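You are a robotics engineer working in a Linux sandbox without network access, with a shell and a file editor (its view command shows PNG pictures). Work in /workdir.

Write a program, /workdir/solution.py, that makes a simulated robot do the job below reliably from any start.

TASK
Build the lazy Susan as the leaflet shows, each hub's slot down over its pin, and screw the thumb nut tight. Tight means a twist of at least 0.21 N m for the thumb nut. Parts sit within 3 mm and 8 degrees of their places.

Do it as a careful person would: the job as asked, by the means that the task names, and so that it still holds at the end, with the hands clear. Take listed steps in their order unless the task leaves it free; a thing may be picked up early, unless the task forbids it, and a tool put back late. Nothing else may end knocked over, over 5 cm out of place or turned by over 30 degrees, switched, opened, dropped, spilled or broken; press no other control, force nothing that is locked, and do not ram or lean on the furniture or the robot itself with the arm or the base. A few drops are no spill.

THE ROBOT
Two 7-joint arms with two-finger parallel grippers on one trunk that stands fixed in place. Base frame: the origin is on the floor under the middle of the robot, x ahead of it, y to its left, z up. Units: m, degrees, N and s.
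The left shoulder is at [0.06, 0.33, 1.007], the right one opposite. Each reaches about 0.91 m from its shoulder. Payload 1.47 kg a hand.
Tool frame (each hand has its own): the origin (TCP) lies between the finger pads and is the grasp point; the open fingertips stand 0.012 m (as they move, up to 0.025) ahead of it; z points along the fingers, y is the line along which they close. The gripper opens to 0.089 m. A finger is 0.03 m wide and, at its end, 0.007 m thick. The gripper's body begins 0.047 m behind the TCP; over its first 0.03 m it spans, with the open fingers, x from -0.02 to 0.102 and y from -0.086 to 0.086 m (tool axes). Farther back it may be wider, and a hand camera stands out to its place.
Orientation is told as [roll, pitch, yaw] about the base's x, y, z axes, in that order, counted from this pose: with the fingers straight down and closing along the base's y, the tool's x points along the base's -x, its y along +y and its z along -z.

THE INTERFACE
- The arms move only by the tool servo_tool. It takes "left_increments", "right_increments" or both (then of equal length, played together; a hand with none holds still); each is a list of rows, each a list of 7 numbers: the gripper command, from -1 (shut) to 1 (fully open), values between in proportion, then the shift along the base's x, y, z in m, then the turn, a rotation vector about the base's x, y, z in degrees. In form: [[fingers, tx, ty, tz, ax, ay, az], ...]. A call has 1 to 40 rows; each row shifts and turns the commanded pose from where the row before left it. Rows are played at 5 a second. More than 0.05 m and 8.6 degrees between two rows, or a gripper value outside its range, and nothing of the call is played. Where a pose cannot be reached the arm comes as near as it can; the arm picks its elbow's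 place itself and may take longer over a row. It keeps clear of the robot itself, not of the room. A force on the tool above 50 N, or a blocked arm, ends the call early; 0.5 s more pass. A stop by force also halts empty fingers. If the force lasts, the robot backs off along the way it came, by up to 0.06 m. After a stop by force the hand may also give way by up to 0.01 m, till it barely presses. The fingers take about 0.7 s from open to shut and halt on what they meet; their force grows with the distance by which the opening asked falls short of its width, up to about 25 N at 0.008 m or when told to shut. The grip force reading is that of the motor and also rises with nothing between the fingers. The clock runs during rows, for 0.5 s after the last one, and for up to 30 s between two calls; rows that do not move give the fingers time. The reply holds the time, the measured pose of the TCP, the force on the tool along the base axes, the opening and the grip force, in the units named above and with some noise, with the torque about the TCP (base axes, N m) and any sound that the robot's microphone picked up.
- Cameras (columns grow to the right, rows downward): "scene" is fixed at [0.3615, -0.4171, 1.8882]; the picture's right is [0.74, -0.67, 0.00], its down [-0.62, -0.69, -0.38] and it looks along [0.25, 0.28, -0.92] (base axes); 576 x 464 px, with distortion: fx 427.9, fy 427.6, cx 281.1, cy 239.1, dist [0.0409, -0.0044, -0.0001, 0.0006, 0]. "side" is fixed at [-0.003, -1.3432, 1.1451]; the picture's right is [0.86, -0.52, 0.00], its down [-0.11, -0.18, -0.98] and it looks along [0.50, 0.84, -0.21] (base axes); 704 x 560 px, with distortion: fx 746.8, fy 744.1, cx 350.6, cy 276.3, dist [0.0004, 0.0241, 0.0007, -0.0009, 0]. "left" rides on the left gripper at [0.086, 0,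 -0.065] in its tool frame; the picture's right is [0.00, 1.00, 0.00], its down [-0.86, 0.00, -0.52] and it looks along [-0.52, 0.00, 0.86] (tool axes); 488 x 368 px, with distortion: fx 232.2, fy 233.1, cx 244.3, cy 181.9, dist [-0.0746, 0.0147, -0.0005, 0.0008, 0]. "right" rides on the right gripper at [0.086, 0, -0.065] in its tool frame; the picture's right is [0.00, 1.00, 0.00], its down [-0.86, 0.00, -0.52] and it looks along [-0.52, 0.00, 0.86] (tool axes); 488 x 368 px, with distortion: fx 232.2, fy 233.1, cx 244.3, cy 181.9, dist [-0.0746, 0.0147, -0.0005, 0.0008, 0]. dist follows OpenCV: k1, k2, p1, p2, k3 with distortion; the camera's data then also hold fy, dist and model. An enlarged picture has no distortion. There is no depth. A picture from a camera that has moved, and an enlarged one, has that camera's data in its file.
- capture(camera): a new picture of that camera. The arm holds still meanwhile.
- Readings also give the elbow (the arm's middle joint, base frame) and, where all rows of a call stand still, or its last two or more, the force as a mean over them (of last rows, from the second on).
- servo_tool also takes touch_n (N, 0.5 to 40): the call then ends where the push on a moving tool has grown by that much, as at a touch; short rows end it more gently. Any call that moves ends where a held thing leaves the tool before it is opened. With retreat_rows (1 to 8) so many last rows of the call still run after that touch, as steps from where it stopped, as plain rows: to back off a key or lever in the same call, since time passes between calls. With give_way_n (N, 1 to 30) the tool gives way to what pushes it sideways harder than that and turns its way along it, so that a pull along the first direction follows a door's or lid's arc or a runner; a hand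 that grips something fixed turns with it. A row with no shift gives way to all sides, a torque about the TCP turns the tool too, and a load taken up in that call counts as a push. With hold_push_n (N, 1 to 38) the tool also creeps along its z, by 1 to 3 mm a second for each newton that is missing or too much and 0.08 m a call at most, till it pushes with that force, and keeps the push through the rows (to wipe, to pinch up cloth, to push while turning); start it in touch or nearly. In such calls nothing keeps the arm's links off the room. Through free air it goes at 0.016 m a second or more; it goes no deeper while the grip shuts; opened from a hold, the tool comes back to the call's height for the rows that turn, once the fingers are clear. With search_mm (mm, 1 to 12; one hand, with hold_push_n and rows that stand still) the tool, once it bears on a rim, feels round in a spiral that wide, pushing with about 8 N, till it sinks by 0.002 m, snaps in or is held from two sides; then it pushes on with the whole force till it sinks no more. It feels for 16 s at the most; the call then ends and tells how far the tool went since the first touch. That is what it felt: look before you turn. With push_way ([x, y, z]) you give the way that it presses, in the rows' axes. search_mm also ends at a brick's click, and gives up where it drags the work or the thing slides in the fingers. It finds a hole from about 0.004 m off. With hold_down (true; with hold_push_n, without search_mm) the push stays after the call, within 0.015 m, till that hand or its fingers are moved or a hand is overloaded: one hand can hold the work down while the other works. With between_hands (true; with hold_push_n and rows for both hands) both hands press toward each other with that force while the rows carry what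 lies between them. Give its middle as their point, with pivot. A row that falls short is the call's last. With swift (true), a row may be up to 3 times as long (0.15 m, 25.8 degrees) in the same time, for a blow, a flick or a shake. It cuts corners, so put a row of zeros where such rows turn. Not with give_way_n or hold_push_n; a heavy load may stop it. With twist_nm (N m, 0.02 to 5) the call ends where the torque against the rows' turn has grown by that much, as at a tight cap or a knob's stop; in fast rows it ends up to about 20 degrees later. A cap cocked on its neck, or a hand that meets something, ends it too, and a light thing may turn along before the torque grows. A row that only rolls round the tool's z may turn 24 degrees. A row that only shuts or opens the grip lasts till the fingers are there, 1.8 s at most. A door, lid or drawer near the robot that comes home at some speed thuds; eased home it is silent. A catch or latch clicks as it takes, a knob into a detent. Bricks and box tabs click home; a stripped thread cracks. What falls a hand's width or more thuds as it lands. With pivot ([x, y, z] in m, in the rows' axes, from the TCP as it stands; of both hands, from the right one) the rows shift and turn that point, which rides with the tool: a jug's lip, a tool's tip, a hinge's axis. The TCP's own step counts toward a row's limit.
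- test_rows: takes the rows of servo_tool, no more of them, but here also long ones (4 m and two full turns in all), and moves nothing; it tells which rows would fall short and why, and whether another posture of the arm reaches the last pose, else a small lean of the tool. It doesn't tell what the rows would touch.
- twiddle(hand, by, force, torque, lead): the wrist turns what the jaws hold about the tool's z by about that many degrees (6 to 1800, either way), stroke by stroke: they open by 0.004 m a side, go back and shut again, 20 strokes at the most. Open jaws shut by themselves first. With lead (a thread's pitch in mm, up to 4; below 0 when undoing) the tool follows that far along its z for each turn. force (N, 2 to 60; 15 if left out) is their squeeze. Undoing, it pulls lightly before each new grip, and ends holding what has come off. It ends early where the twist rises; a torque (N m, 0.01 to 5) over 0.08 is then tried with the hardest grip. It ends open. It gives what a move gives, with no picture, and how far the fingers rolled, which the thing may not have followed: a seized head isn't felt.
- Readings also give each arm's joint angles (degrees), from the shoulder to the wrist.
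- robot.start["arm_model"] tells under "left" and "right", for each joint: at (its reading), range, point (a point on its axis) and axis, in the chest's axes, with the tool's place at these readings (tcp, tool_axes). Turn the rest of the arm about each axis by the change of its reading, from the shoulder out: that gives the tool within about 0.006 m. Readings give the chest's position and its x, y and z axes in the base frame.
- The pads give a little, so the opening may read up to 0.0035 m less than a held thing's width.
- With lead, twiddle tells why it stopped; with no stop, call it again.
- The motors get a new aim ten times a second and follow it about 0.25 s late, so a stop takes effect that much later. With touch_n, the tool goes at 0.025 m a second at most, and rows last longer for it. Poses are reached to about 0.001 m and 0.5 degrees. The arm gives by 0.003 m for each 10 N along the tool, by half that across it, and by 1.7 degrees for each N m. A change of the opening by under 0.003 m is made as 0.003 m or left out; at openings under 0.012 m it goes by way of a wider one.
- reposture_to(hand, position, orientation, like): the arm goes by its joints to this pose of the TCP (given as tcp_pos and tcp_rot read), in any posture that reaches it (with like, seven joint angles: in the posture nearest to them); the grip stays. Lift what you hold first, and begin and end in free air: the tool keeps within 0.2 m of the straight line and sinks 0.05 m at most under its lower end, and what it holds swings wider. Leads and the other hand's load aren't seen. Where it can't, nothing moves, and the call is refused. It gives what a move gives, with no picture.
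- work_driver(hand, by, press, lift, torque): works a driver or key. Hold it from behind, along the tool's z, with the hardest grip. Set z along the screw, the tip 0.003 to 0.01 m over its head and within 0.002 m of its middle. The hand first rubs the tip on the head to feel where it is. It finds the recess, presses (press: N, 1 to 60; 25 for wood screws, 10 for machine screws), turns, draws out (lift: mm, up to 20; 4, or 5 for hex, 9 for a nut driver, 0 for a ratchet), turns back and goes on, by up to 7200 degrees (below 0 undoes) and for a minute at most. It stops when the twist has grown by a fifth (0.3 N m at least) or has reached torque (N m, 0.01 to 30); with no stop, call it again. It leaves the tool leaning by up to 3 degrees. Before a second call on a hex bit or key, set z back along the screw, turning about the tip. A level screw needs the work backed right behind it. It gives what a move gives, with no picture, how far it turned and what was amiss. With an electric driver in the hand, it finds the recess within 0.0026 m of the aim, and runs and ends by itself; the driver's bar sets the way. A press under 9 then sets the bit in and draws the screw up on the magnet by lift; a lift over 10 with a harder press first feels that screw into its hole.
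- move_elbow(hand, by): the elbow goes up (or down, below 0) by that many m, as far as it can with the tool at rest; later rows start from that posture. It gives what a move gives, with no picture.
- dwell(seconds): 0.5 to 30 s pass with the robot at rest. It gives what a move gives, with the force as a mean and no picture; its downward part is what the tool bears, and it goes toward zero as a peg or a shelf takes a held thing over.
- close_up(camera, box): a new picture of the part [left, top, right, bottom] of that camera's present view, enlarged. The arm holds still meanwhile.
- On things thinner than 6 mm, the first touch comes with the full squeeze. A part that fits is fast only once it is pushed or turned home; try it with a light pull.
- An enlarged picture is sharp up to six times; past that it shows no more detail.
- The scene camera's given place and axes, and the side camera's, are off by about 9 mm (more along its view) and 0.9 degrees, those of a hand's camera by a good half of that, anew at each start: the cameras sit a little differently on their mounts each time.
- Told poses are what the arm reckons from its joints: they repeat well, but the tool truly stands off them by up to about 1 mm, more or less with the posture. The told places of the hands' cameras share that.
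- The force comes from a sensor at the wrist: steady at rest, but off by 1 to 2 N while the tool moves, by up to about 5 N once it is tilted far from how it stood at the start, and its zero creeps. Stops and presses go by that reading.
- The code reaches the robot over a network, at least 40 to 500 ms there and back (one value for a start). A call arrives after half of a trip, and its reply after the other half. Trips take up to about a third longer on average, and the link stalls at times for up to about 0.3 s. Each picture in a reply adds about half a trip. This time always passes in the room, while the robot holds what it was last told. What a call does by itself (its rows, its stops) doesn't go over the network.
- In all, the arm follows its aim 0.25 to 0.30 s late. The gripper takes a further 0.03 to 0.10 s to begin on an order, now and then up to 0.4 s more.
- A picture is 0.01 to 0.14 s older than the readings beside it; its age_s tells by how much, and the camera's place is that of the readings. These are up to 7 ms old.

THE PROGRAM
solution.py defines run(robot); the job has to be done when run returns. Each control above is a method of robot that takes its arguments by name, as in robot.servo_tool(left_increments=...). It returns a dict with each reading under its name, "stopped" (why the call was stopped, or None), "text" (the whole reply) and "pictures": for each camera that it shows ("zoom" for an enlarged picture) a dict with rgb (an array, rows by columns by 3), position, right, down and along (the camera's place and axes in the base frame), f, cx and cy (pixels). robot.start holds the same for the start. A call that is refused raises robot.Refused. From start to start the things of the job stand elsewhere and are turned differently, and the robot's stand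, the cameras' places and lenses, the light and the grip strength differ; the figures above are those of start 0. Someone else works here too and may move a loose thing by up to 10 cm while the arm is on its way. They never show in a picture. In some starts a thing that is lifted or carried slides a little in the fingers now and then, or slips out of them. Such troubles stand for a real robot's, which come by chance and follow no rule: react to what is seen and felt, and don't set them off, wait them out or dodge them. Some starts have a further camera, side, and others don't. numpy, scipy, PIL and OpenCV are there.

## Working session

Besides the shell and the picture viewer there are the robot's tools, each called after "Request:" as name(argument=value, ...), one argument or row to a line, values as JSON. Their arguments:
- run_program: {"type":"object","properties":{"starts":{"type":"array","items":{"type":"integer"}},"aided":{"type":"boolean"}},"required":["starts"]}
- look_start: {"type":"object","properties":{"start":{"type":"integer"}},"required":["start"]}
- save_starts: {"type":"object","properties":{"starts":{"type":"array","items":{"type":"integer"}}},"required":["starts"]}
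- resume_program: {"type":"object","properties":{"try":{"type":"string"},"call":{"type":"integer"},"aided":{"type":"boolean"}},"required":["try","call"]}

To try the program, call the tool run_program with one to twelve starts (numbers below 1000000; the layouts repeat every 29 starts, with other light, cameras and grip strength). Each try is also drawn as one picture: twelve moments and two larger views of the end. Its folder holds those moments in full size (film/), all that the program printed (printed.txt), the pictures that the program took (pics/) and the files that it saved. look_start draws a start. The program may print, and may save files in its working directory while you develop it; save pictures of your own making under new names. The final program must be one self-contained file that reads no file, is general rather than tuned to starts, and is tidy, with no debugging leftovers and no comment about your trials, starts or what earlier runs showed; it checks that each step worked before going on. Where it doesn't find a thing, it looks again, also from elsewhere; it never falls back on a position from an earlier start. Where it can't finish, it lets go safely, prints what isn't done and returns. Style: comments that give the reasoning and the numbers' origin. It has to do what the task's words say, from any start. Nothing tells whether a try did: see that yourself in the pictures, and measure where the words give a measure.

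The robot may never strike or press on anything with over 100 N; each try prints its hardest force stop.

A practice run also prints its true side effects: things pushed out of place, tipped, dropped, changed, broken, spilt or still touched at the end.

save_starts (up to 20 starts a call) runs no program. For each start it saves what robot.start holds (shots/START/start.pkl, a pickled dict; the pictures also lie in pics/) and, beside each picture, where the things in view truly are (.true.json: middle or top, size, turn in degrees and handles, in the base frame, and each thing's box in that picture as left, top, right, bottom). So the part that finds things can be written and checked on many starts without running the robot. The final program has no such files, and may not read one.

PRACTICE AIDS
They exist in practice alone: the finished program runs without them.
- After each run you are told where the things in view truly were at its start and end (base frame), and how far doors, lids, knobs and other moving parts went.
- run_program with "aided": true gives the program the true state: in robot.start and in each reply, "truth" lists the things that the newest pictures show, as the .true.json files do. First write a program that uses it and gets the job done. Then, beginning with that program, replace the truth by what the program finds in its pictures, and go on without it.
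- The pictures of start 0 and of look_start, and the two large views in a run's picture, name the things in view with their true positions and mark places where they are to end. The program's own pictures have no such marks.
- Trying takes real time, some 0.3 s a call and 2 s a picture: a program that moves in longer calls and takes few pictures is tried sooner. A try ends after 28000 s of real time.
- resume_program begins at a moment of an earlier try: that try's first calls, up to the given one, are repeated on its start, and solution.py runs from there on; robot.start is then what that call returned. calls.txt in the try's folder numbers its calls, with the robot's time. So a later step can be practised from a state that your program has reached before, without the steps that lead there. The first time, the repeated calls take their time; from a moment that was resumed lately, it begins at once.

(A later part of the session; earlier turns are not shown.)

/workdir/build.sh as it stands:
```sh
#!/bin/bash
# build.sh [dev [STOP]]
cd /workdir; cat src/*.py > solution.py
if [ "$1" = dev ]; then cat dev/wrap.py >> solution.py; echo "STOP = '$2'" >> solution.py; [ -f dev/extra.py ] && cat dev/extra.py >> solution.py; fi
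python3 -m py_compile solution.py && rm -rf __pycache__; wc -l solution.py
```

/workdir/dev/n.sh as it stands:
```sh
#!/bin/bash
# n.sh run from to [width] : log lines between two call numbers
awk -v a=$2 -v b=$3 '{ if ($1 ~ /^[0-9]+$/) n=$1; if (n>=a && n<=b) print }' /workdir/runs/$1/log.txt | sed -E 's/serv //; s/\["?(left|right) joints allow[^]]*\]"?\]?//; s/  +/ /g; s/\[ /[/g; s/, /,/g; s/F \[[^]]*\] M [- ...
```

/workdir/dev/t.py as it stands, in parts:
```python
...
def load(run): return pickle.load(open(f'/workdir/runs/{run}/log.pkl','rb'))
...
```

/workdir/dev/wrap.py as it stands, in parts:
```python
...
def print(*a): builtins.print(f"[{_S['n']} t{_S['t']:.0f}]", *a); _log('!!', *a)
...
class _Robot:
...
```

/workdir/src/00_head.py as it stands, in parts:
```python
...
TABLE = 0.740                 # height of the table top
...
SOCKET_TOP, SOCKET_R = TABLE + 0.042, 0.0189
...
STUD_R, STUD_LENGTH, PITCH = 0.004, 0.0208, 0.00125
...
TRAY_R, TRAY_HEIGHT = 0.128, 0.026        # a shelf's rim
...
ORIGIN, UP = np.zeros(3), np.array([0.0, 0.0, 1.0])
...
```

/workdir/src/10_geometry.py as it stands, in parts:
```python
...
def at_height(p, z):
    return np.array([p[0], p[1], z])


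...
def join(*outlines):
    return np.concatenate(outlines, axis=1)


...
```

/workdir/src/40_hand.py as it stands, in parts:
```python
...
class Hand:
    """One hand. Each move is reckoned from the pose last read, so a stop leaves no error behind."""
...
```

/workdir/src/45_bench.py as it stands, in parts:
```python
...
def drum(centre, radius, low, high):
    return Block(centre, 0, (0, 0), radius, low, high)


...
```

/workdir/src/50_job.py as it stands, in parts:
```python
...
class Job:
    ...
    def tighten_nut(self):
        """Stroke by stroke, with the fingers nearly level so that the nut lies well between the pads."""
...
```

```bash
cd /workdir && grep -n "base\[" runs/045_start110/log.txt | cut -c1-150 | head -12; sed -n '/== check the right/,/== fit the lower pin/p' runs/045_start110/log.txt | cut -c1-200 | head -64
```

```text
34:28 zoom r pole[0.565, -0.06, 0.759]y-4t90 base[0.728, -0.105, 0.761]y-85t0
52:44 zoom l base[0.728, -0.105, 0.761]y-85t0 pole[0.726, -0.106, 0.933]y100t0
54:46 zoom l pin[0.739, 0.071, 0.757]y-93t90 base[0.728, -0.105, 0.761]y-85t0
61:52 zoom l pin[0.739, 0.071, 0.757]y-93t90 base[0.728, -0.105, 0.761]y-85t0
63:54 zoom l base[0.728, -0.105, 0.761]y-85t0 pole[0.727, -0.105, 0.926]y95t0
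81:69 zoom r pin[0.693, -0.268, 0.757]y-86t90 base[0.728, -0.105, 0.761]y-85t0
90:78 zoom r pin[0.677, -0.109, 0.802]y-85t90 base[0.728, -0.105, 0.761]y-85t0
95:82 zoom r pin[0.689, -0.108, 0.801]y-85t90 base[0.728, -0.105, 0.761]y-85t0
102:88 zoom r pin[0.689, -0.108, 0.802]y-85t90 base[0.729, -0.105, 0.761]y-85t0
109:94 zoom r pin[0.689, -0.108, 0.802]y-85t90 base[0.73, -0.105, 0.761]y-85t0
115:99 zoom r pin[0.691, -0.108, 0.801]y-85t90 base[0.73, -0.105, 0.761]y-85t0
122:105 zoom r pin[0.691, -0.108, 0.801]y-85t90 base[0.73, -0.105, 0.761]y-85t0
== check the right camera
11 t32 serv l 7 [0.5494 0.3208 0.8896] az-2 F [1.9, 0.5, 0.4] M -0.06 o 0.0 [ -1  14   2 160  -1 -53   0]  
12 t34 serv r 8 [ 0.6735 -0.1273  0.8219] az18 F [0.2, -0.7, 0.2] M 0.1 o 0.0496 [ 10  42  11 124   4 -46  -9]  
14 t36 serv r 4 [ 0.6837 -0.149   0.8924] az4 F [0.4, -0.4, 0.2] M 0.05 o 0.0887 [ 23  32   3 123  33 -38 -18]  
16 t39 serv r 6 [ 0.6335 -0.122   0.8328] az30 F [0.1, -0.6, 0.1] M 0.08 o 0.0204 [  0  38  14 131 -16 -46  -6]  
  ~ locate_base V13  -> ([ 0.7287 -0.1052  0.782 ] 4.510 0.869)
  ~ locate_base V15  -> ([ 0.7289 -0.1052  0.782 ] 5.144 0.964)
  ~ locate_base V17  -> ([ 0.7292 -0.1048  0.782 ] 5.312 0.938)
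  ~ calibrate_on_base (V13 V15 V17)  -> ([-0.0058 -0.0037 -0.0011  0.0001 -0.0083  0.0004  0.    ] [ 0.7279 -0.1053  0.7824] 4.987 0.907)
== check the left camera
18 t44 serv r 11 [ 0.5495 -0.4403  0.8908] az-12 F [0.2, -0.1, -0.1] M 0.02 o 0.0204 [-14  15   0 157  -1 -53   0]  
19 t47 serv l 13 [ 0.6689 -0.0681  0.8232] az-33 F [1.8, 0.7, 0.5] M -0.19 o 0.0503 [ 26  50  11 104   8 -35 -14]  
21 t49 serv l 5 [ 0.7157 -0.0336  0.8924] az-47 F [1.6, 0.9, 0.4] M -0.23 o 0.0884 [ -6  52  36  98 -30 -16 -10]  
23 t52 serv l 6 [ 0.6208 -0.1057  0.8324] az-21 F [1.9, 0.4, 0.7] M -0.12 o 0.0197 [ 53  49  -4 102  43 -35 -19]  
  ~ locate_base V20  -> ([ 0.7277 -0.105   0.782 ] 4.908 0.953)
  ~ locate_base V22  -> ([ 0.7274 -0.1047  0.782 ] 4.844 0.897)
  ~ locate_base V24  -> ([ 0.7276 -0.1051  0.782 ] 4.773 0.946)
  ~ calibrate_on_base (V20 V22 V24)  -> ([-0.0019 -0.0012  0.0013  0.0026  0.0019 -0.0065  0.0001] [ 0.7276 -0.1051  0.7822] 4.998 0.907)
== stand the pole in the base
25 t57 serv l 13 [0.5498 0.321  0.8894] az-1 F [2.0, 0.5, 0.3] M -0.06 o 0.0197 [ 12  14 -11 159  -2 -54   3]  
26 t60 serv r 11 [ 0.4998 -0.0963  0.8345] az27 F [0.2, -0.5, -0.1] M 0.08 o 0.0 [ 13  30  17 154   5 -63 -10]  
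  ~ map 27 hub(0.571,0.132;0.98) ring(0.557,0.204;0.94) pole(0.566,-0.060;0.77) pin(0.737,0.071;0.69) shelf(0.749,0.228;0.71)
28 zoom r pole[0.565, -0.06, 0.759]y-4t90 base[0.728, -0.105, 0.761]y-85t0
  ~ locate_lying_pole V28  -> ([ 0.5656 -0.0615  0.759 ] 85.830 [0.9296 0.4198 0.2741])
  ~ locate_lying_pole V28  -> ([ 0.5657 -0.062   0.759 ] 265.985 [0.9054 0.5315 0.633 ])
29 t66 serv r 4 [ 0.5001 -0.0967  0.9147] az27 F [0.3, -0.4, -0.2] M 0.07 o 0.034 [ 10   9  19 159   4 -47  -5]  
30 t70 repo r 0 [ 0.5659 -0.0627  0.9093] az176 F [-0.4, 0.0, -0.1] M 0.0 o 0.034 [ 22  41   3  67   8  92 117]  
31 t72 serv r 5 [ 0.5912 -0.0637  0.8215] az176 F [-0.5, -0.1, -0.1] M -0.01 o 0.034 [ 21  51   2  64   8  85 115]  
  ~ locate_lying_pole V32  -> ([ 0.5654 -0.0603  0.759 ] 266.051 [0.8276 0.5085 0.0937])
33 t73 serv r 3 [ 0.5841 -0.0614  0.8043] az175 F [-0.5, -0.3, -0.1] M -0.02 o 0.034 [ 22  50   2  68   8  81 114]  
34 t76 serv r 9 [ 0.5723 -0.0601  0.7759] az175 F [-0.2, 0.0, 0.2] M -0.01 o 0.034 [ 22  50   2  73   9  76 114] touch 
35 t77 serv r 3 [ 0.5723 -0.0601  0.7759] az175 F [-0.3, -0.1, 0.2] M -0.01 o 0.0187 [ 22  50   2  73   9  76 114]  
36 t79 serv r 5 [ 0.5719 -0.0605  0.8058] az175 F [-0.4, -0.2, -1.6] M -0.01 o 0.0187 [ 22  48   2  73   9  79 114]  
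37 t81 serv r 7 [ 0.5718 -0.061   0.9761] az176 F [-0.4, 0.0, -1.2] M 0.0 o 0.0187 [ 22  43   2  53   9 104 118]  
38 t84 serv r 13 [ 0.572  -0.0606  0.9758] az-98 F [-0.4, -0.1, -1.2] M 0.02 o 0.0187 [ 29  36   9  66 -21  95  45]  
39 t87 serv r 13 [ 0.5721 -0.0608  0.9761] az-10 F [-0.2, -0.2, -1.2] M 0.0 o 0.0187 [ 12  10  22 110 -26  47 -32]  
40 t90 serv r 14 [ 0.6622 -0.1215  0.9824] az73 F [0.4, 0.0, -1.6] M 0.08 o 0.0187 [ -30   35   35  106   89   65 -139]  
41 t92 serv r 4 [ 0.7222 -0.1236  1.0083] az73 F [-0.1, -0.4, -1.6] M 0.03 o 0.0187 [ -25   42   33   91   85   63 -130]  
42 t93 serv r 4 [ 0.7221 -0.123   0.9339] az73 F [0.3, -0.1, -1.4] M 0.07 o 0.0187 [ -24   50   31   90   84   63 -137]  
43 t97 serv l 13 [ 0.6093 -0.0857  0.8   ] az-28 F [2.0, 0.7, 0.8] M -0.21 o 0.0884 [ 42  53   3 110  20 -48  -9]  
44 zoom l base[0.728, -0.105, 0.761]y-85t0 pole[0.726, -0.106, 0.933]y100t0
45 t100 serv l 6 [0.6896 0.0203 0.8105] az-42 F [1.6, 1.2, 0.6] M -0.26 o 0.0884 [  9  54   9 105 -33 -42   6]  
46 zoom l pin[0.739, 0.071, 0.757]y-93t90 base[0.728, -0.105, 0.761]y-85t0
  ~ locate_tang (V44 V46)  -> ([ 0.7258 -0.1057  0.823 ] R[ 0.3  0.3 10.7] [ 0.7277 -0.1051  0.7824] 5.024 0.827)
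47 t102 serv r 4 [ 0.7221 -0.1206  0.9211] az67 F [0.1, -0.3, -1.4] M 0.05 o 0.0187 [ -25   48   33   95   92   58 -144]  
48 t104 serv r 3 [ 0.7217 -0.1218  0.9219] az67 F [0.2, -0.1, -1.2] M 0.06 o 0.0187 [ -25   48   33   95   91   58 -144]  
49 t105 serv r 3 [ 0.7219 -0.1219  0.9214] az68 F [0.4, -0.2, -1.6] M 0.09 o 0.0187 [ -25   48   33   95   91   59 -143]  
50 t107 serv r 18 [ 0.7217 -0.1215  0.9151] az68 F [0.3, -0.1, -1.9] M 0.09 o 0.0187 [ -24   49   32   94   91   59 -144] touch ['stopped in row 7 (right hand): the force on the tool changed by as muc
51 t108 serv r 3 [ 0.7218 -0.1216  0.9265] az68 F [0.1, -0.4, -1.4] M 0.06 o 0.0187 [ -25   48   33   95   91   59 -143]  
52 zoom l pin[0.739, 0.071, 0.757]y-93t90 base[0.728, -0.105, 0.761]y-85t0
53 t111 serv l 6 [ 0.6097 -0.0847  0.8003] az-28 F [1.8, 0.8, 0.4] M -0.2 o 0.0884 [ 41  52   3 110  20 -48  -9]  
54 zoom l base[0.728, -0.105, 0.761]y-85t0 pole[0.727, -0.105, 0.926]y95t0
  ~ locate_tang (V52 V54)  -> ([ 0.7278 -0.1056  0.8159] R[-0.1 -0.4  5.6] [ 0.7276 -0.1052  0.7822] 4.976 0.856)
55 t113 serv r 3 [ 0.7219 -0.1203  0.9209] az67 F [0.4, -0.1, -1.6] M 0.08 o 0.0187 [ -24   48   33   95   92   58 -143]  
56 t115 serv r 3 [ 0.7221 -0.122   0.9208] az67 F [0.4, -0.2, -1.4] M 0.09 o 0.0187 [ -25   48   33   95   92   58 -144]  
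57 t119 serv r 18 [ 0.7225 -0.1217  0.8932] az67 F [0.0, -0.1, 0.1] M 0.07 o 0.0187 [ -24   52   32   94   92   58 -146] touch ['stopped in row 18 (right hand): the force on the tool changed by as muc
58 t120 serv r 3 [ 0.7225 -0.1217  0.8932] az67 F [0.3, 0.0, 0.0] M 0.07 o 0.049 [ -24   52   32   94   92   58 -146]  
59 t122 serv r 4 [ 0.703  -0.1674  0.8929] az67 F [0.6, 0.0, -0.4] M 0.1 o 0.049 [ -29   48   31   99   90   63 -146]  
60 t123 serv r 5 [ 0.6522 -0.2676  0.9226] az67 F [0.3, -0.2, 0.0] M 0.08 o 0.049 [ -41   39   28  109   84   74 -144]  
61 t127 repo r 0 [ 0.5799 -0.3049  0.9009] az8 F [0.0, -0.4, 0.1] M 0.06 o 0.049 [ -4  14   2 153 -12 -48   2]  
== fit the lower pin
```

```bash
cd /workdir && dev/n.sh 045_start110 76 135 250 | sed 's/stopped in row/STOP/; s/(right hand): the force on the tool changed by as much as was asked//' | cut -c1-215; grep "base\[" runs/045_start110/log.txt | cut -c1-120 | tail -n +12
```

```text
76 t156 r 7 [0.6607 -0.1109 0.8232] az5 o 0.0061 [26 43 6 120 34 -47 -15] 
77 t159 l 11 [0.6896 0.0291 0.8203] az-50 o 0.0884 [2 54 10 98 -58 -37 21] 
78 zoom r pin[0.677,-0.109,0.802]y-85t90 base[0.728,-0.105,0.761]y-85t0
79 zoom l pin[0.739,0.071,0.757]y-93t90 pin[0.677,-0.109,0.802]y-85t90
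 ~ locate_pin_at_hole V78 -> ([0.7285 -0.1055 0.8023] 4.095 [0.6775 -0.1093 0.8025] R[-4.1 90. 3.8] 0.929)
80 t161 r 4 [0.6739 -0.1107 0.823 ] az5 o 0.0061 [26 44 5 118 34 -46 -16] 
81 t163 r 3 [0.6731 -0.1101 0.8221] az5 o 0.0061 [26 44 5 118 34 -46 -16] 
82 zoom r pin[0.689,-0.108,0.801]y-85t90 base[0.728,-0.105,0.761]y-85t0
83 zoom l pin[0.739,0.071,0.757]y-93t90 pin[0.689,-0.108,0.801]y-85t90
 ~ locate_pin_at_hole V82 -> ([0.7283 -0.1054 0.8023] 4.009 [0.6895 -0.1084 0.8014] R[-4. 90.1 3.8] 0.964)
84 t164 r 3 [0.674 -0.1104 0.8233] az5 o 0.0061 [26 44 5 118 34 -46 -16] 
85 t166 r 3 [0.6726 -0.1104 0.8224] az5 o 0.0061 [26 44 5 118 34 -46 -15] 
86 t168 r 11 [0.6784 -0.1098 0.8214] az5 o 0.0061 [26 45 5 116 34 -46 -16] touch ['stop 6 ; the commanded pose now l']
87 t169 r 3 [0.6721 -0.1102 0.8222] az5 o 0.0061 [26 44 5 118 34 -46 -15] 
88 zoom r pin[0.689,-0.108,0.802]y-85t90 base[0.729,-0.105,0.761]y-85t0
89 zoom l pin[0.739,0.071,0.757]y-93t90 pin[0.689,-0.108,0.802]y-85t90
 ~ locate_pin_at_hole V88 -> ([0.7293 -0.1052 0.8022] 4.842 [0.6892 -0.1084 0.8019] R[-4.2 89.6 3.6] 0.946)
90 t171 r 3 [0.6735 -0.1104 0.8226] az5 o 0.0061 [26 44 5 118 34 -46 -15] 
91 t172 r 3 [0.6738 -0.1098 0.8226] az5 o 0.0061 [26 44 5 118 34 -46 -16] 
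92 t174 r 11 [0.6796 -0.1101 0.8216] az5 o 0.0061 [26 44 5 116 34 -45 -16] touch ['stop 6 ; the commanded pose now l']
93 t175 r 3 [0.6729 -0.1093 0.8229] az5 o 0.0061 [26 44 5 118 34 -46 -16] 
94 zoom r pin[0.689,-0.108,0.802]y-85t90 base[0.73,-0.105,0.761]y-85t0
95 zoom l pin[0.739,0.071,0.757]y-93t90 pin[0.69,-0.108,0.802]y-85t90
 ~ locate_pin_at_hole V94 -> ([0.7306 -0.1052 0.8025] 4.898 [0.6899 -0.1079 0.8027] R[-4.2 89.6 3.5] 0.964)
96 t177 r 3 [0.6755 -0.1104 0.8222] az5 o 0.0061 [26 44 5 117 34 -45 -16] 
97 t178 r 10 [0.681 -0.1099 0.8229] az5 o 0.0061 [26 44 5 116 34 -44 -16] touch ['stop 6 ; the commanded pose now l']
98 t180 r 3 [0.6748 -0.1098 0.8217] az5 o 0.0061 [26 44 5 117 34 -45 -16] 
99 zoom r pin[0.691,-0.108,0.801]y-85t90 base[0.73,-0.105,0.761]y-85t0
100 zoom l pin[0.739,0.071,0.757]y-93t90 pin[0.691,-0.108,0.801]y-85t90
 ~ locate_pin_at_hole V99 -> ([0.7303 -0.105 0.8023] 5.301 [0.6915 -0.1079 0.8012] R[-4.1 90.1 3.6] 0.929)
101 t181 r 3 [0.6748 -0.1107 0.8233] az5 o 0.0061 [26 44 5 118 33 -46 -15] 
102 t183 r 3 [0.675 -0.1094 0.822 ] az5 o 0.0061 [26 44 5 117 34 -45 -16] 
103 t184 r 11 [0.6805 -0.1088 0.822 ] az5 o 0.0061 [26 45 5 116 34 -44 -16] touch ['stop 5 ; the commanded pose now l']
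104 t186 r 3 [0.6745 -0.1104 0.8222] az5 o 0.0061 [26 44 5 118 34 -45 -15] 
105 zoom r pin[0.691,-0.108,0.801]y-85t90 base[0.73,-0.105,0.761]y-85t0
106 zoom l pin[0.739,0.071,0.757]y-93t90 pin[0.691,-0.108,0.801]y-85t90
 ~ locate_pin_at_hole V105 -> ([0.7309 -0.1052 0.8023] 4.765 [0.6911 -0.1087 0.8015] R[-4.1 90. 3.6] 0.964)
107 t187 r 3 [0.6755 -0.1106 0.8232] az5 o 0.0061 [26 44 5 117 34 -45 -16] 
108 t188 r 3 [0.6758 -0.1097 0.8221] az5 o 0.0061 [26 44 5 117 34 -45 -16] 
109 t190 r 10 [0.6801 -0.1096 0.8218] az5 o 0.0061 [26 45 5 116 34 -44 -16] touch ['stop 4 ; the commanded pose now l']
110 t191 r 3 [0.6747 -0.1095 0.8228] az5 o 0.0061 [27 44 5 117 34 -45 -16] 
111 zoom r pin[0.691,-0.108,0.802]y-85t90 base[0.73,-0.105,0.761]y-85t0
112 zoom l pin[0.739,0.071,0.757]y-93t90 pin[0.691,-0.108,0.802]y-85t90
 ~ locate_pin_at_hole V111 -> ([0.7309 -0.1051 0.8023] 4.835 [0.6915 -0.108 0.8023] R[-4. 89.7 3.6] 0.964)
113 t193 r 3 [0.6753 -0.1108 0.8226] az5 o 0.0061 [26 44 5 117 34 -45 -15] 
114 t194 r 3 [0.6767 -0.1104 0.8225] az5 o 0.0061 [26 44 5 117 34 -44 -16] 
115 t195 r 3 [0.6756 -0.1099 0.8221] az5 o 0.0061 [26 44 5 117 34 -45 -16] 
116 t197 r 11 [0.6814 -0.1093 0.8223] az5 o 0.0061 [27 44 4 116 34 -44 -16] touch ['stop 6 ; the commanded pose now l']
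117 t198 r 3 [0.6748 -0.1095 0.8214] az5 o 0.0061 [27 44 5 118 34 -45 -16] 
118 zoom r pin[0.691,-0.108,0.801]y-84t90 base[0.73,-0.105,0.761]y-85t0
119 zoom l pin[0.739,0.071,0.757]y-93t90 pin[0.691,-0.108,0.801]y-84t90
 ~ locate_pin_at_hole V118 -> ([0.7306 -0.1051 0.8023] 4.776 [0.6915 -0.1079 0.8009] R[-4.7 89.7 3.6] 0.946)
120 t200 r 3 [0.6759 -0.1105 0.8235] az5 o 0.0061 [27 43 4 117 35 -44 -16] 
121 t201 r 3 [0.675 -0.1095 0.8223] az5 o 0.0061 [27 44 4 117 35 -45 -16] 
122 t204 r 11 [0.6914 -0.1081 0.8223] az5 o 0.0061 [27 45 4 114 35 -43 -17] touch 
123 t206 r 3 [0.6914 -0.1081 0.8223] az5 o 0.018 [27 45 4 114 35 -43 -17] 
124 t207 r 3 [0.6519 -0.1125 0.8225] az5 o 0.018 [27 42 5 122 34 -48 -14] 
125 t209 r 3 [0.6373 -0.1125 0.8091] az5 o 0.05 [27 43 6 124 33 -51 -12] 
126 zoom r pin[0.707,-0.107,0.8]y-84t95 base[0.73,-0.105,0.761]y-85t0
127 zoom l pin[0.739,0.071,0.757]y-93t90 pin[0.707,-0.107,0.8]y-84t95
105 zoom r pin[0.691, -0.108, 0.801]y-85t90 base[0.73, -0.105, 0.761]y-85t0
111 zoom r pin[0.691, -0.108, 0.802]y-85t90 base[0.73, -0.105, 0.761]y-85t0
118 zoom r pin[0.691, -0.108, 0.801]y-84t90 base[0.73, -0.105, 0.761]y-85t0
126 zoom r pin[0.707, -0.107, 0.8]y-84t95 base[0.73, -0.105, 0.761]y-85t0
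```

```bash
cd /workdir && cat > dev/p5.py <<'E'
import pickle,sys,re,numpy as np
def recs(run):
    f=open(f'/workdir/runs/{run}/rec.pkl','rb')
    while True:
        try: yield pickle.load(f)
        except EOFError: return
for run in sys.argv[1:]:
    steps={}; cur=None
    for l in open(f'/workdir/runs/{run}/log.txt'):
        if l.startswith('=='): cur=l[3:].strip().replace('fit the ','')
        m=re.match(r'(\d+) ',l)
        if m: steps[int(m.group(1))]=cur
    print('---',run); last=None
    for r in recs(run):
        if 'pic' not in r or not r['pic']['truth']: continue
        T=r['pic']['truth']; n=r['pic']['n']
        pins=sorted([t for t in T if t['name']=='shelf pin' and t['centre'][2]>0.795],key=lambda t:t['centre'][2])
        pole=[t for t in T if t['name']=='carousel pole']; base=[t for t in T if t['name']=='carousel base']
        s=' '.join(f"pin{t['centre']}y{t['yaw']:.0f}" for t in pins if t['centre'][2]>0.9)+' '+' '.join(f"pole{t['centre'][:2]}y{t['yaw']:.0f}" for t in pole)+' '+' '.join(f"base y{t['yaw']:.0f}" for t in base)
        if n>235 and s!=last and s.strip(): print(n,steps.get(n,''),s); last=s
E
python3 dev/p5.py 045_start105 045_start109 045_start110
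```

```text
--- 045_start105
240 upper pin pin[0.783, -0.096, 0.917]y-80 pole[0.783, -0.096]y99 base y-81
268  pin[0.783, -0.096, 0.917]y-81 pole[0.783, -0.096]y99 base y-81
290 upper shelf pin[0.784, -0.096, 0.917]y-81 pole[0.783, -0.096]y99 base y-81
318  pin[0.784, -0.096, 0.916]y-81 pole[0.783, -0.096]y99 base y-81
--- 045_start109
237 upper pin pin[0.715, -0.099, 0.916]y-94 pole[0.754, -0.102]y86 base y-94
246 upper pin pin[0.731, -0.1, 0.915]y-94 pole[0.754, -0.102]y86 base y-94
256 upper pin pin[0.753, -0.102, 0.917]y-94 pole[0.754, -0.102]y86 base y-94
284  pin[0.754, -0.102, 0.917]y-95 pole[0.754, -0.102]y86 base y-94
334  pin[0.754, -0.102, 0.916]y-95 pole[0.754, -0.102]y86 base y-94
--- 045_start110
237   pole[0.73, -0.104]y95 base y-85
253 upper pin pin[0.678, -0.11, 0.918]y-85 pole[0.73, -0.104]y95 base y-85
258 upper pin pin[0.691, -0.107, 0.916]y-85 pole[0.73, -0.104]y95 base y-85
259 upper pin pin[0.691, -0.107, 0.917]y-85 pole[0.73, -0.104]y95 base y-85
268 upper pin pin[0.707, -0.107, 0.916]y-85 pole[0.73, -0.104]y95 base y-85
279 upper pin pin[0.729, -0.104, 0.917]y-84 pole[0.73, -0.104]y95 base y-85
305  pin[0.73, -0.104, 0.917]y-85 pole[0.73, -0.104]y95 base y-85
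358  pin[0.73, -0.104, 0.916]y-85 pole[0.73, -0.104]y95 base y-85
```

```bash
cd /workdir && grep -n "^==" runs/045_start105/log.txt | tail -4; awk '/== screw the thumb/{p=1} p' runs/045_start105/log.txt | sed 's/stopped in row/STOP/; s/(right hand): the force on the tool changed by as much as was asked//; s/serv //' | cut -c1-150 | awk 'NR<=30 || NR>128' | cut -c1-135; ls runs/045_start105/pics | head -5; tail -3 runs/045_start105/calls.txt
```

```text
350:== fit the upper shelf
382:== fit the upper collar
412:== fit the pivot plate
440:== screw the thumb nut tight
== screw the thumb nut tight
361 t830 l 14 [0.55   0.3198 0.8907] az-1 F [0.9, 1.2, 0.2] M -0.17 o 0.0239 [-45  21  50 159  12 -55 -20]  
362 t832 repo l 0 [0.5494 0.3197 0.8906] az-1 F [0.6, 1.3, -0.5] M -0.19 o 0.0239 [  0  14   0 160  -1 -54   0]  
363 t835 r 5 [ 0.5045 -0.5084  0.8359] az-22 F [-0.2, 0.2, 0.2] M 0.02 o 0.0605 [ -9  28 -13 158  -3 -66   7]  
  ~ map 364 nut(0.584,-0.541;0.82)
365 zoom r nut[0.584, -0.54, 0.747]y-115t0 ring[0.782, -0.096, 0.822]y-94t0
  ~ locate_lying V365 nut -> ([ 0.5837 -0.5406  0.74  ] 0.762)
366 t839 r 4 [ 0.5714 -0.536   0.8016] az-22 F [-0.4, 0.0, 0.5] M 0.04 o 0.0471 [-11  40 -12 142  -3 -61   9]  
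367 zoom r nut[0.584, -0.54, 0.747]y-115t0 pin[0.782, -0.096, 0.801]y-81t90
  ~ locate_lying V367 nut -> ([ 0.5837 -0.5404  0.74  ] 0.775)
368 t842 r 3 [ 0.5718 -0.5361  0.7894] az-22 F [0.1, 0.0, -0.1] M 0.03 o 0.0471 [-11  42 -12 140  -2 -62   9]  
369 t845 r 8 [ 0.5723 -0.5353  0.7678] az-22 F [0.1, 0.3, 0.6] M -0.01 o 0.0471 [-11  47 -11 138  -1 -64   9] touch 
370 t847 r 3 [ 0.5721 -0.5358  0.7679] az-22 F [0.3, -0.2, 0.0] M 0.03 o 0.032 [-12  47 -11 138  -2 -64   9]  
371 t849 r 6 [ 0.5719 -0.5359  0.813 ] az-22 F [-0.1, 0.2, -0.3] M 0.0 o 0.032 [-11  37 -12 142  -3 -59   8]  
372 t852 r 3 [ 0.572  -0.5358  0.8431] az-22 F [0.1, 0.2, 0.0] M -0.01 o 0.032 [-10  30 -13 145  -4 -55   8]  
373 t856 r 15 [ 0.7062 -0.1208  1.0696] az18 F [0.0, 0.6, -0.4] M -0.05 o 0.032 [ 21  12  -1 117  12  -9 -11]  
374 t858 r 6 [ 0.7235 -0.1524  1.0685] az43 F [-0.1, 0.1, 0.4] M -0.01 o 0.032 [-53  39  75 109  -8   7 -36]  
375 zoom r nut[0.733, -0.144, 1.048]y-50t1 plate[0.783, -0.096, 1.013]y-126t0
  ~ locate_held V375 nut -> ([ 0.7328 -0.1435  1.0405] R[ 0.6  0.1 64.2] 0.769)
376 zoom r nut[0.733, -0.144, 1.048]y-50t1 plate[0.783, -0.096, 1.013]y-126t0
  ~ locate_pole_top V376  -> ([ 0.7841 -0.0959  1.0066] 0.880)
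377 t862 r 4 [ 0.7742 -0.1043  1.0673] az43 F [-0.3, -0.2, 0.4] M -0.01 o 0.032 [-33  42  61  94  -9  10 -33]  
378 t864 r 3 [ 0.7755 -0.104   1.0598] az43 F [-0.2, 0.0, 0.0] M -0.01 o 0.032 [-32  43  60  94  -9   9 -33]  
379 t867 r 15 [ 0.7755 -0.1043  1.0561] az43 F [-0.3, -0.5, 1.5] M 0.03 o 0.032 [-32  43  60  94 -10   8 -33] touch ['STOP 8 ; the comm
380 t870 r 9 [ 0.772  -0.0947  1.0559] az-7 F [-0.5, 0.0, 0.1] M 0.01 o 0.032 [ 68  43 -60  94   6   8  36]  
381 t872 r 3 [ 0.772  -0.0947  1.056 ] az-7 F [-0.2, 0.1, 0.0] M 0.01 o 0.0481 [ 68  43 -60  94   6   8  36]  
382 t874 r 4 [ 0.7129 -0.0876  1.0853] az-7 F [0.0, 0.3, 0.3] M -0.02 o 0.0481 [ 86  37 -74 106   4  10  38]  
383 t878 r 13 [ 0.5496 -0.4391  0.8899] az-13 F [-0.2, 0.4, 0.1] M -0.03 o 0.0481 [ 45  31 -65 156 -20 -56  34]  
384 t880 repo r 0 [ 0.5498 -0.4389  0.89  ] az-13 F [-0.3, 0.4, 0.2] M -0.02 o 0.0481 [ -7  15  -6 157  -1 -52   2]  
385 t884 r 11 [ 0.7179 -0.1834  1.0509] az50 F [-0.2, -0.1, 0.4] M -0.02 o 0.0437 [-15  41   9  89 -79 -57  47]  
484 t1191 r 12 [ 0.7785 -0.1042  1.0446] az53 F [-0.1, 0.0, -0.6] M -0.01 o 0.0437 [ -5  60   8  53 -89 -51  67]  
485 t1193 r 3 [ 0.7784 -0.1042  1.0448] az53 F [-0.3, 0.1, -0.3] M 0.0 o 0.0313 [ -5  60   8  53 -89 -51  67]  
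486 t1196 r 13 [ 0.7743 -0.0935  1.0444] az-17 F [-0.1, -0.4, -0.4] M 0.0 o 0.0308 [ 45  60 -18  54  98 -47 -68]  
487 t1198 r 3 [ 0.7743 -0.0934  1.0444] az-17 F [0.1, -0.1, -0.6] M 0.04 o 0.0428 [ 45  60 -18  54  98 -47 -68]  
488 t1202 r 12 [ 0.7785 -0.1037  1.0453] az53 F [0.1, 0.2, -0.2] M 0.0 o 0.0428 [ -4  60   6  53 -88 -52  67]  
489 t1204 r 3 [ 0.7785 -0.1036  1.0452] az53 F [-0.1, 0.1, 0.3] M 0.02 o 0.0313 [ -4  60   6  53 -88 -52  67]  
490 t1208 r 13 [ 0.7757 -0.0932  1.045 ] az-17 F [-1.0, -0.6, -0.7] M 0.08 o 0.0308 [ 45  60 -18  53  97 -47 -68]  
491 t1211 r 3 [ 0.7746 -0.0925  1.0452] az-18 F [0.2, 0.0, -0.3] M 0.01 o 0.0437 [ 45  61 -17  51  98 -48 -70]  
492 t1214 r 12 [ 0.7786 -0.1038  1.0447] az53 F [-0.2, -0.2, -0.4] M -0.02 o 0.0437 [ -5  60   7  52 -89 -52  68]  
493 t1216 r 3 [ 0.7786 -0.1038  1.0449] az53 F [-0.3, -0.1, -0.2] M 0.02 o 0.0315 [ -5  60   7  52 -89 -52  68]  
494 t1221 r 13 [ 0.7753 -0.0926  1.0439] az-17 F [-0.4, -0.9, -2.6] M 0.09 o 0.0313 [ 46  61 -21  52 100 -46 -69]  
495 t1224 r 3 [ 0.7754 -0.0927  1.045 ] az-17 F [-0.2, 0.2, -0.3] M 0.0 o 0.0432 [ 46  61 -21  52 100 -46 -69]  
496 t1227 r 12 [ 0.7777 -0.1042  1.0443] az53 F [-0.4, -0.1, -0.3] M -0.03 o 0.0432 [ -5  59   8  55 -88 -51  66]  
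497 t1229 r 3 [ 0.7777 -0.1041  1.0446] az53 F [-0.4, 0.1, -0.3] M -0.04 o 0.0315 [ -5  59   8  55 -88 -51  66]  
498 t1233 r 13 [ 0.7742 -0.0938  1.0437] az-17 F [-0.6, -1.1, -0.5] M 0.09 o 0.0315 [ 46  60 -20  55  98 -46 -67]  
499 t1234 r 3 [ 0.7742 -0.0938  1.0438] az-17 F [0.0, 0.2, -0.3] M 0.0 o 0.0437 [ 46  60 -20  56  98 -46 -66]  
500 t1238 r 12 [ 0.7782 -0.1041  1.0446] az53 F [-0.3, 0.3, -0.5] M -0.06 o 0.0437 [ -4  60   5  53 -87 -52  67]  
501 t1240 r 3 [ 0.7781 -0.1041  1.0448] az53 F [-0.6, 0.3, -0.2] M -0.05 o 0.0308 [ -4  60   5  53 -87 -52  67]  
502 t1242 r 6 [ 0.7773 -0.1019  1.0444] az39 F [-0.2, -0.2, -0.2] M 0.0 o 0.0308 [ -2  44   8  88 -55 -42  34]  
503 t1244 r 6 [ 0.7759 -0.0997  1.0442] az25 F [-0.6, 0.3, 0.0] M 0.02 o 0.0308 [ 12  37   0 101 -19 -42  13]  
504 t1247 r 6 [ 0.7747 -0.0977  1.0442] az11 F [-0.1, -1.4, -0.2] M 0.08 o 0.0308 [ 31  37 -11 102  16 -40  -5]  
505 t1249 r 6 [ 0.7743 -0.0955  1.044 ] az-3 F [-0.3, -1.0, 0.6] M 0.05 o 0.0308 [ 48  45 -24  90  55 -37 -25]  
506 t1251 r 6 [ 0.7749 -0.0926  1.0439] az-17 F [-0.4, 0.0, -0.1] M 0.01 o 0.0308 [ 47  61 -23  53 101 -45 -67]  
507 t1253 r 3 [ 0.7749 -0.0926  1.0441] az-17 F [-0.2, 0.0, 0.0] M 0.03 o 0.0428 [ 47  61 -23  53 101 -45 -67]  
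508 t1257 r 12 [ 0.778  -0.1038  1.0441] az53 F [0.2, -0.2, -0.1] M 0.05 o 0.0428 [ -3  59   4  54 -86 -52  67]  
509 t1258 r 3 [ 0.778  -0.1037  1.0443] az53 F [0.0, -0.2, -0.2] M 0.04 o 0.0315 [ -3  59   4  54 -86 -52  67]  
510 t1261 r 6 [ 0.7767 -0.1023  1.0444] az39 F [-0.5, 0.1, -0.1] M -0.03 o 0.0315 [ -1  44   7  88 -55 -43  35]  
511 t1263 r 6 [ 0.7759 -0.1006  1.0442] az25 F [-0.2, -0.3, 0.2] M 0.05 o 0.0313 [ 13  37  -1 101 -19 -42  14]  
512 t1265 r 6 [ 0.7741 -0.0974  1.0443] az11 F [-0.4, -0.1, 0.0] M 0.0 o 0.0313 [ 31  37 -11 102  16 -41  -4]  
513 t1268 r 6 [ 0.7745 -0.0958  1.0438] az-3 F [0.0, -0.9, -0.1] M 0.04 o 0.0308 [ 48  45 -24  91  54 -38 -23]  
514 t1270 r 6 [ 0.775  -0.0927  1.0439] az-17 F [-0.2, -0.1, -0.1] M 0.03 o 0.0308 [ 46  61 -20  52 100 -46 -69]  
515 t1272 r 3 [ 0.775  -0.0927  1.0439] az-17 F [0.2, -0.1, -0.3] M 0.03 o 0.0437 [ 46  61 -20  52 100 -46 -69]  
516 t1275 r 12 [ 0.7781 -0.1047  1.0441] az53 F [0.2, -0.1, 0.0] M 0.04 o 0.0437 [ -5  59   8  54 -89 -51  67]  
517 t1277 r 3 [ 0.778  -0.1047  1.0443] az53 F [0.1, 0.1, 0.4] M 0.05 o 0.0315 [ -5  59   8  54 -89 -51  67]  
518 t1279 r 6 [ 0.776  -0.1028  1.0443] az39 F [-0.1, 0.0, 0.2] M 0.01 o 0.0315 [ -5  44  12  89 -55 -42  32]  
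519 t1282 r 6 [ 0.775  -0.1004  1.0438] az25 F [-0.2, -0.1, -0.1] M 0.02 o 0.0315 [ 10  37   3 102 -18 -41  11]  
520 t1284 r 6 [ 0.7741 -0.0979  1.044 ] az11 F [-0.3, -0.4, 0.0] M 0.07 o 0.0315 [ 29  37  -8 102  17 -42  -7]  
521 t1286 r 6 [ 0.7745 -0.0956  1.0437] az-3 F [-0.2, -1.2, 0.2] M 0.02 o 0.0315 [ 46  45 -20  90  56 -38 -28]  
522 t1288 r 6 [ 0.7748 -0.0932  1.0437] az-17 F [-0.2, 0.0, 0.1] M 0.07 o 0.0315 [ 46  61 -20  54  98 -46 -67]  
523 t1290 r 3 [ 0.7748 -0.0933  1.0437] az-17 F [0.0, -0.3, -0.1] M 0.06 o 0.0432 [ 46  61 -20  54  99 -46 -67]  
524 t1294 r 12 [ 0.7779 -0.1038  1.0438] az53 F [0.1, -0.1, -0.3] M 0.02 o 0.0432 [ -4  59   7  55 -87 -51  65]  
525 t1296 r 3 [ 0.7779 -0.1038  1.0439] az53 F [-0.3, -0.2, -0.1] M 0.02 o 0.0315 [ -4  59   7  55 -87 -51  65]  
526 t1298 r 6 [ 0.7766 -0.1022  1.0437] az39 F [-0.5, -0.1, -0.1] M 0.02 o 0.0315 [ -3  44  10  88 -55 -42  33]  
527 t1300 r 6 [ 0.7748 -0.1001  1.0438] az25 F [-0.1, -0.5, 0.2] M 0.09 o 0.0315 [ 11  37   2 102 -19 -42  12]  
528 t1303 r 6 [ 0.7742 -0.0979  1.0435] az11 F [0.1, -0.8, -0.1] M 0.2 o 0.0315 [ 30  37  -9 102  16 -41  -6]  
529 t1305 r 6 [ 0.7747 -0.0954  1.0433] az-3 F [0.2, -0.2, -0.2] M 0.19 o 0.0315 [ 47  45 -21  90  54 -38 -25]  
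530 t1308 r 6 [ 0.7746 -0.0932  1.0435] az-17 F [1.3, 0.1, -1.0] M 0.27 o 0.0308 [ 47  60 -22  55  99 -45 -66]  
531 t1311 r 3 [ 0.774  -0.0931  1.0438] az-17 F [-0.1, -0.1, 0.1] M 0.05 o 0.0437 [ 47  61 -21  53 100 -46 -68]  
532 t1314 r 12 [ 0.7786 -0.1037  1.0432] az53 F [0.0, -0.2, -0.3] M 0.03 o 0.0437 [ -3  59   4  54 -86 -52  67]  
533 t1316 r 3 [ 0.7785 -0.1036  1.0431] az53 F [-0.4, -0.2, -0.3] M -0.01 o 0.0313 [ -3  59   4  54 -86 -52  67]  
534 t1318 r 6 [ 0.7763 -0.1016  1.0434] az39 F [0.0, -0.1, 0.2] M 0.3 o 0.0308 [ -2  44   8  87 -56 -43  35]  
535 t1321 r 6 [ 0.7758 -0.0993  1.0434] az25 F [0.5, 0.1, 0.2] M 0.29 o 0.0315 [ 13  37  -1 101 -20 -42  13]  
536 t1323 r 6 [ 0.7746 -0.0974  1.0432] az10 F [0.7, -0.3, 0.2] M 0.11 o 0.0308 [ 32  37 -12 102  17 -41  -4]  
537 t1326 r 6 [ 0.7748 -0.0948  1.0432] az-3 F [0.9, 0.0, 0.1] M 0.32 o 0.0313 [ 48  45 -24  91  54 -37 -23]  
538 t1328 r 6 [ 0.7748 -0.0926  1.0433] az-18 F [1.1, -0.4, 0.2] M 0.18 o 0.0313 [ 46  62 -20  52  99 -47 -68]  
539 t1331 r 3 [ 0.7749 -0.0924  1.0434] az-18 F [-0.1, -0.2, 0.0] M 0.06 o 0.0432 [ 46  62 -20  52  99 -47 -68]  
540 t1334 r 12 [ 0.7783 -0.1032  1.0426] az53 F [-0.1, -0.5, 0.1] M 0.03 o 0.0432 [ -5  60   8  54 -89 -51  67]  
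541 t1336 r 3 [ 0.7782 -0.1032  1.0428] az53 F [0.1, -0.7, 0.2] M 0.08 o 0.0315 [ -5  60   8  54 -89 -51  67]  
542 t1339 r 6 [ 0.777  -0.1019  1.0433] az39 F [0.5, -0.1, -0.4] M 0.09 o 0.0308 [ -5  44  12  88 -56 -41  33]  
543 t1341 r 6 [ 0.7755 -0.0995  1.043 ] az25 F [0.8, -0.1, 0.3] M 0.36 o 0.0315 [ 10  37   3 102 -18 -42  10]  
544 t1343 r 3 [ 0.7755 -0.0999  1.0429] az25 F [0.0, -0.3, 0.1] M 0.04 o 0.0432 [ 11  37   3 102 -17 -42  10]  
545 t1345 r 4 [ 0.7205 -0.1252  1.0726] az25 F [0.2, -0.5, 0.0] M 0.09 o 0.0432 [  9  24   2 117 -19 -45  11]  
!! The thumb nut took 0.32 N m.
!! The lazy Susan is built.
546 t1349 r 13 [ 0.5504 -0.4397  0.8904] az-12 F [0.2, -0.6, 0.2] M 0.09 o 0.0432 [ -2  16 -12 157  -3 -53   4]  
000_left.json
000_left.png
000_right.json
000_right.png
000_scene.json
544 1342.8 s servo_tool
545 1344.7 s servo_tool
546 1348.8 s servo_tool
```

```bash
cd /workdir && cat dev/extra.drop; ls runs | tr '\n' ' ' | cut -c1-900; echo; ls runs/045_start105/pics | grep -E "^000"; ls runs/045_start109/pics | grep -E "^000"; grep -l "resum" runs/*/calls.txt | head; head -3 runs/045_start105/calls.txt
```

```text
DROP = dict(pin=0.6, hub=0.35, ring=0.35, shelf=0.25, collar=0.35, plate=0.5, nut=0.5)
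003_start7 004_start7 005_start7 006_start7 007_start7 008_start7 009_start7 010_start7 011_start7 012_start7 013_start7 014_start7 015_start7 016_start7 017_start7 018_start7 019_start7 020_start7 021_start7 022_start7 023_start7 024_start7 025_start7 026_start7 027_start7 028_start7 029_start0 029_start12 029_start21 029_start3 030_start0 030_start12 030_start16 030_start21 030_start26 030_start3 030_start5 030_start9 031_start1 031_start2 031_start4 031_start6 032_start11 032_start13 032_start6 032_start8 033_start0 033_start10 033_start11 033_start12 033_start13 033_start14 033_start3 033_start5 033_start7 033_start9 034_start11 034_start15 034_start17 034_start18 034_start5 034_start7 036_start11 037_start1 037_start16 037_start19 037_start2 037_start20 037_start21 037_start22 037_start23 037_start24 037_start25 037_start4 037_start8 038_start2 038_start21 039_start16 040_start21 04

000_left.json
000_left.png
000_right.json
000_right.png
000_scene.json
000_scene.png
000_side.json
000_side.png
000_left.json
000_left.png
000_right.json
000_right.png
000_scene.json
000_scene.png
000_side.json
000_side.png
1 4.2 s reposture_to
2 6.5 s servo_tool
3 7.0 s capture
```

```bash
cd /workdir && python3 - <<'E'
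import pickle
s=pickle.load(open('shots/18/start.pkl','rb'))
cam={k:(v if k!='rgb' else None) for k,v in s['pictures']['left'].items()}
open('dev/extra.py','w').write(f'''
ARM={s['arm_model']!r}
def run(robot):
    robot.start.setdefault('arm_model',ARM); robot.start.setdefault('chest position',[0,0,1.007])
    robot=_Robot(robot); job=Job(robot); b=job.bench
    def pins():
        T=robot.capture(camera='side')['truth']+robot.capture(camera='scene')['truth']
        return sorted({{str(t['centre'])+f"y{{t['yaw']:.0f}}" for t in T if t['name']=='shelf pin'}}), [(t['centre'][:2],t['yaw']) for t in T if t['name']=='carousel pole'][:1], T
    p,q,T=pins(); print(p,q)
    base=[t for t in T if t['name']=='carousel base'][0]
    b.socket=at_height(base['centre'],SOCKET_TOP); b.yaw=base['yaw']+90; b.top=np.array(TOP)
    b.stack=[drum(ORIGIN,0.012,TABLE,b.top[2]+STUD_LENGTH),drum(ORIGIN,TRAY_R,0.826,0.852),drum(ORIGIN,TRAY_R,0.941,0.967),drum(ORIGIN,0.027,0.97,1.019)]
    rel=Hand.release; last=[p]
    def release(self,*a):
        m=self.moment[2]; rel(self,*a); m-=self.moment[2]
        p,q,T=pins()
        if p!=last[0] or m>0.12: print(f'{{job.nut_turns:.1f}} {{m:.2f}}',p,q); last[0]=p
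    Hand.release=release
    job.on_pole=True; job.right.order=0.048
    job.tighten_nut()
TOP=[0.7841,-0.0959,1.0066]
''')
E
./build.sh dev ""
```

```text
2159 solution.py
```

Request:
resume_program(
  try="045_start105",
  call=384,
  aided=true,
)

```text
start 105: the program ran to its end; ended at 1378 s after 220 calls; force stops 0; side effects: none; picture: runs/046_start105/film.png
truly, at the start (base frame, m): carousel base middle [0.782, -0.096, 0.761], turned -81.0 degrees; carousel pole middle [0.564, -0.07, 0.759], turned 0.0 degrees; shelf pin middle [0.716, 0.077, 0.757], turned -99.0 degrees; shelf hub middle [0.588, 0.128, 0.751], turned -91.0 degrees; bearing ring middle [0.585, 0.213, 0.744], turned -81.0 degrees; carousel shelf middle [0.77, 0.243, 0.755], turned -89.0 degrees; shelf collar middle [0.566, 0.276, 0.747], turned -90.0 degrees; shelf pin middle [0.641, -0.312, 0.757], turned -81.0 degrees; shelf hub middle [0.57, -0.31, 0.751], turned -110.0 degrees; bearing ring middle [0.573, -0.396, 0.744], turned -91.0 degrees; carousel shelf middle [0.849, -0.436, 0.755], turned -95.0 degrees; shelf collar middle [0.67, -0.397, 0.747], turned -113.0 degrees; pivot plate middle [0.586, 0.338, 0.746], turned -94.0 degrees; thumb nut middle [0.584, -0.54, 0.747], turned -115.0 degrees; pole rest middle [0.565, -0.069, 0.749], turned -90.0 degrees; pin rest middle [0.641, -0.311, 0.748], turned -81.0 degrees
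truly, at the end (base frame, m): carousel base middle [0.782, -0.096, 0.761], turned -81.0 degrees; carousel pole middle [0.782, -0.096, 0.892], turned 97.0 degrees; shelf pin middle [0.781, -0.096, 0.801], turned -84.0 degrees; shelf hub middle [0.783, -0.096, 0.922], turned -83.0 degrees; bearing ring middle [0.782, -0.096, 0.822], turned -97.0 degrees; carousel shelf middle [0.783, -0.096, 0.841], turned -115.0 degrees; shelf collar middle [0.782, -0.097, 0.978], turned -141.0 degrees; shelf pin middle [0.786, -0.096, 0.916], turned -82.0 degrees; shelf hub middle [0.782, -0.096, 0.807], turned -83.0 degrees; carousel shelf middle [0.783, -0.097, 0.956], turned -69.0 degrees; shelf collar middle [0.783, -0.096, 0.863], turned -88.0 degrees; pivot plate middle [0.782, -0.095, 1.013], turned -123.0 degrees; thumb nut middle [0.782, -0.096, 1.026], turned -124.0 degrees; pin rest middle [0.716, 0.078, 0.748], turned -99.0 degrees; pole rest middle [0.565, -0.069, 0.749], turned -90.0 degrees; pin rest middle [0.641, -0.311, 0.748], turned -81.0 degrees
[2 t0] ['[0.782, -0.096, 0.801]y-81', '[0.786, -0.096, 0.916]y-80'] [([0.783, -0.096], 99.0)]
[11 t901] 0.2 0.00 ['[0.781, -0.096, 0.801]y-83', '[0.786, -0.096, 0.916]y-82'] [([0.782, -0.096], 97.0)]
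[125 t1168] 3.9 0.05 ['[0.782, -0.096, 0.801]y-83', '[0.786, -0.096, 0.916]y-82'] [([0.783, -0.096], 97.0)]
[131 t1183] 4.1 0.00 ['[0.781, -0.096, 0.801]y-83', '[0.786, -0.096, 0.916]y-82'] [([0.783, -0.096], 97.0)]
[143 t1211] 4.5 -0.02 ['[0.782, -0.096, 0.801]y-83', '[0.786, -0.096, 0.916]y-82'] [([0.783, -0.096], 97.0)]
[213 t1363] 6.2 0.06 ['[0.781, -0.096, 0.801]y-83', '[0.786, -0.096, 0.916]y-82'] [([0.782, -0.096], 97.0)]
[219 t1374] 6.3 0.35 ['[0.781, -0.096, 0.801]y-84', '[0.786, -0.096, 0.916]y-82'] [([0.782, -0.096], 97.0)]
[220 t1377] The thumb nut took 0.35 N m.
```

```bash
cd /workdir && awk '/== fit the upper ring/{p=1} /== screw the thumb/{p=0} p' runs/045_start105/log.txt | grep -E "^==|touch|pole_top|held|over" | sed 's/stopped in row/STOP/; s/hand): the force on the tool changed by as much as was asked//; s/serv //' | cut -c1-150
```

```text
== fit the upper ring
273 t636 r 6 [ 0.5618 -0.3946  0.7658] az-7 F [-0.2, 0.3, 0.2] M -0.03 o 0.0568 [-10  45   2 146   0 -71  -2] touch 
  ~ locate_held V277 ring -> ([ 0.7178 -0.1171  1.0417] R[ 0.3 -0.7 24.5] 0.927)
  ~ locate_pole_top V278  -> ([ 0.7834 -0.096   1.0066] 0.961)
282 t657 r 18 [ 0.7729 -0.099   1.0112] az18 F [-0.5, -0.3, 0.1] M 0.02 o 0.0416 [ 19  29   3 101  18 -10 -17] touch 
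283 t661 r 14 [ 0.7732 -0.0991  0.9589] az18 F [-1.0, 0.1, 4.2] M -0.06 o 0.0416 [ 14  35   8 102  16 -18 -17] touch 
287 t668 r 6 [ 0.7697 -0.1015  0.9665] az18 F [-0.4, 0.0, 0.7] M -0.01 o 0.0237 [ 14  34   8 103  16 -18 -17] touch ['STOP 5 (right ; the commanded po
  ~ over ring -0.1
== fit the upper shelf
  ~ locate_pole_top V290  -> ([ 0.7838 -0.0959  1.0066] 0.974)
297 t688 r 11 [ 0.8371 -0.4351  0.776 ] az-8 F [0.0, 0.0, 0.2] M 0.01 o 0.0497 [-11  65   6  84   6 -28 -10] touch 
  ~ locate_held V303 shelf -> ([ 0.717  -0.1172  1.0416] R[ 0.1  0.1 26. ] 0.958)
307 t713 r 18 [ 0.7727 -0.0991  1.0216] az18 F [0.0, -0.3, -2.4] M 0.03 o 0.034 [ 18  28   0 102   6 -10  -5] touch 
308 t717 r 12 [ 0.7727 -0.0992  0.9775] az18 F [-0.4, -0.3, 3.4] M 0.03 o 0.034 [ 17  33   2 103   5 -16  -5] touch 
313 t727 r 5 [ 0.7701 -0.1005  0.996 ] az18 F [0.3, 0.0, 1.1] M 0.01 o 0.0244 [ 17  30   2 104   5 -14  -5] touch ['STOP 5 (right ; the commanded pose
  ~ over shelf -0.5
== fit the upper collar
323 t747 l 7 [0.5547 0.2737 0.7683] az14 F [0.8, 1.2, -0.3] M -0.13 o 0.0476 [ 17  46   7 142  36 -70   1] touch 
  ~ locate_held V328 collar -> ([ 0.7237 -0.06    1.042 ] R[  0.5   0.3 -44.5] 1.000)
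  ~ locate_pole_top V329  -> ([ 0.7836 -0.0964  1.0066] 0.921)
332 t768 l 18 [ 0.7737 -0.0902  1.0134] az-31 F [0.1, 1.3, -1.1] M -0.14 o 0.0308 [ 46  47 -18  71  54   5 -40] touch 
333 t770 l 6 [ 0.7738 -0.0905  0.9994] az-30 F [-0.4, 1.9, 1.8] M -0.17 o 0.0308 [ 44  48 -15  71  54   3 -43] touch 
337 t777 l 6 [ 0.7707 -0.0895  1.0107] az-30 F [0.0, 2.0, -0.2] M -0.22 o 0.0239 [ 45  47 -16  72  53   3 -41] touch ['STOP 5 (left ; the commanded po
  ~ over collar 0.1
== fit the pivot plate
346 t796 l 7 [0.5769 0.3383 0.7663] az1 F [0.7, 1.6, -0.2] M -0.2 o 0.0699 [-33  53  33 144   5 -70 -29] touch 
  ~ locate_held V351 plate -> ([ 0.7243 -0.0617  1.0405] R[  0.4  -0.5 -31.6] 0.875)
  ~ locate_pole_top V352  -> ([ 0.7838 -0.0964  1.0066] 0.908)
355 t816 l 12 [ 0.7756 -0.0907  1.0338] az-31 F [0.2, 1.4, 1.8] M -0.18 o 0.0536 [ 48  47 -22  70  54   8 -38] touch 
359 t824 l 6 [ 0.7723 -0.0893  1.0448] az-31 F [0.2, 1.3, -1.1] M -0.15 o 0.0239 [ 48  45 -23  70  52   9 -37] touch ['STOP 5 (left ; the commanded po
  ~ over plate 0.9
```

```bash
cd /workdir && cp solution.py dev/nutprobe.py && cat > solution.py <<'E'
def run(robot):
    for k in range(3):
        T=robot.capture(camera='side')['truth']
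        print([(t['name'][-5:],t['centre'],round(t['yaw'],1),t['tilt']) for t in T if t['name'] in ('shelf pin','carousel pole') or t['name']=='shelf hub' and t['centre'][2]>0.9])
        robot.dwell(seconds=30); robot.dwell(seconds=30)
E
```

```text
(no output)
```

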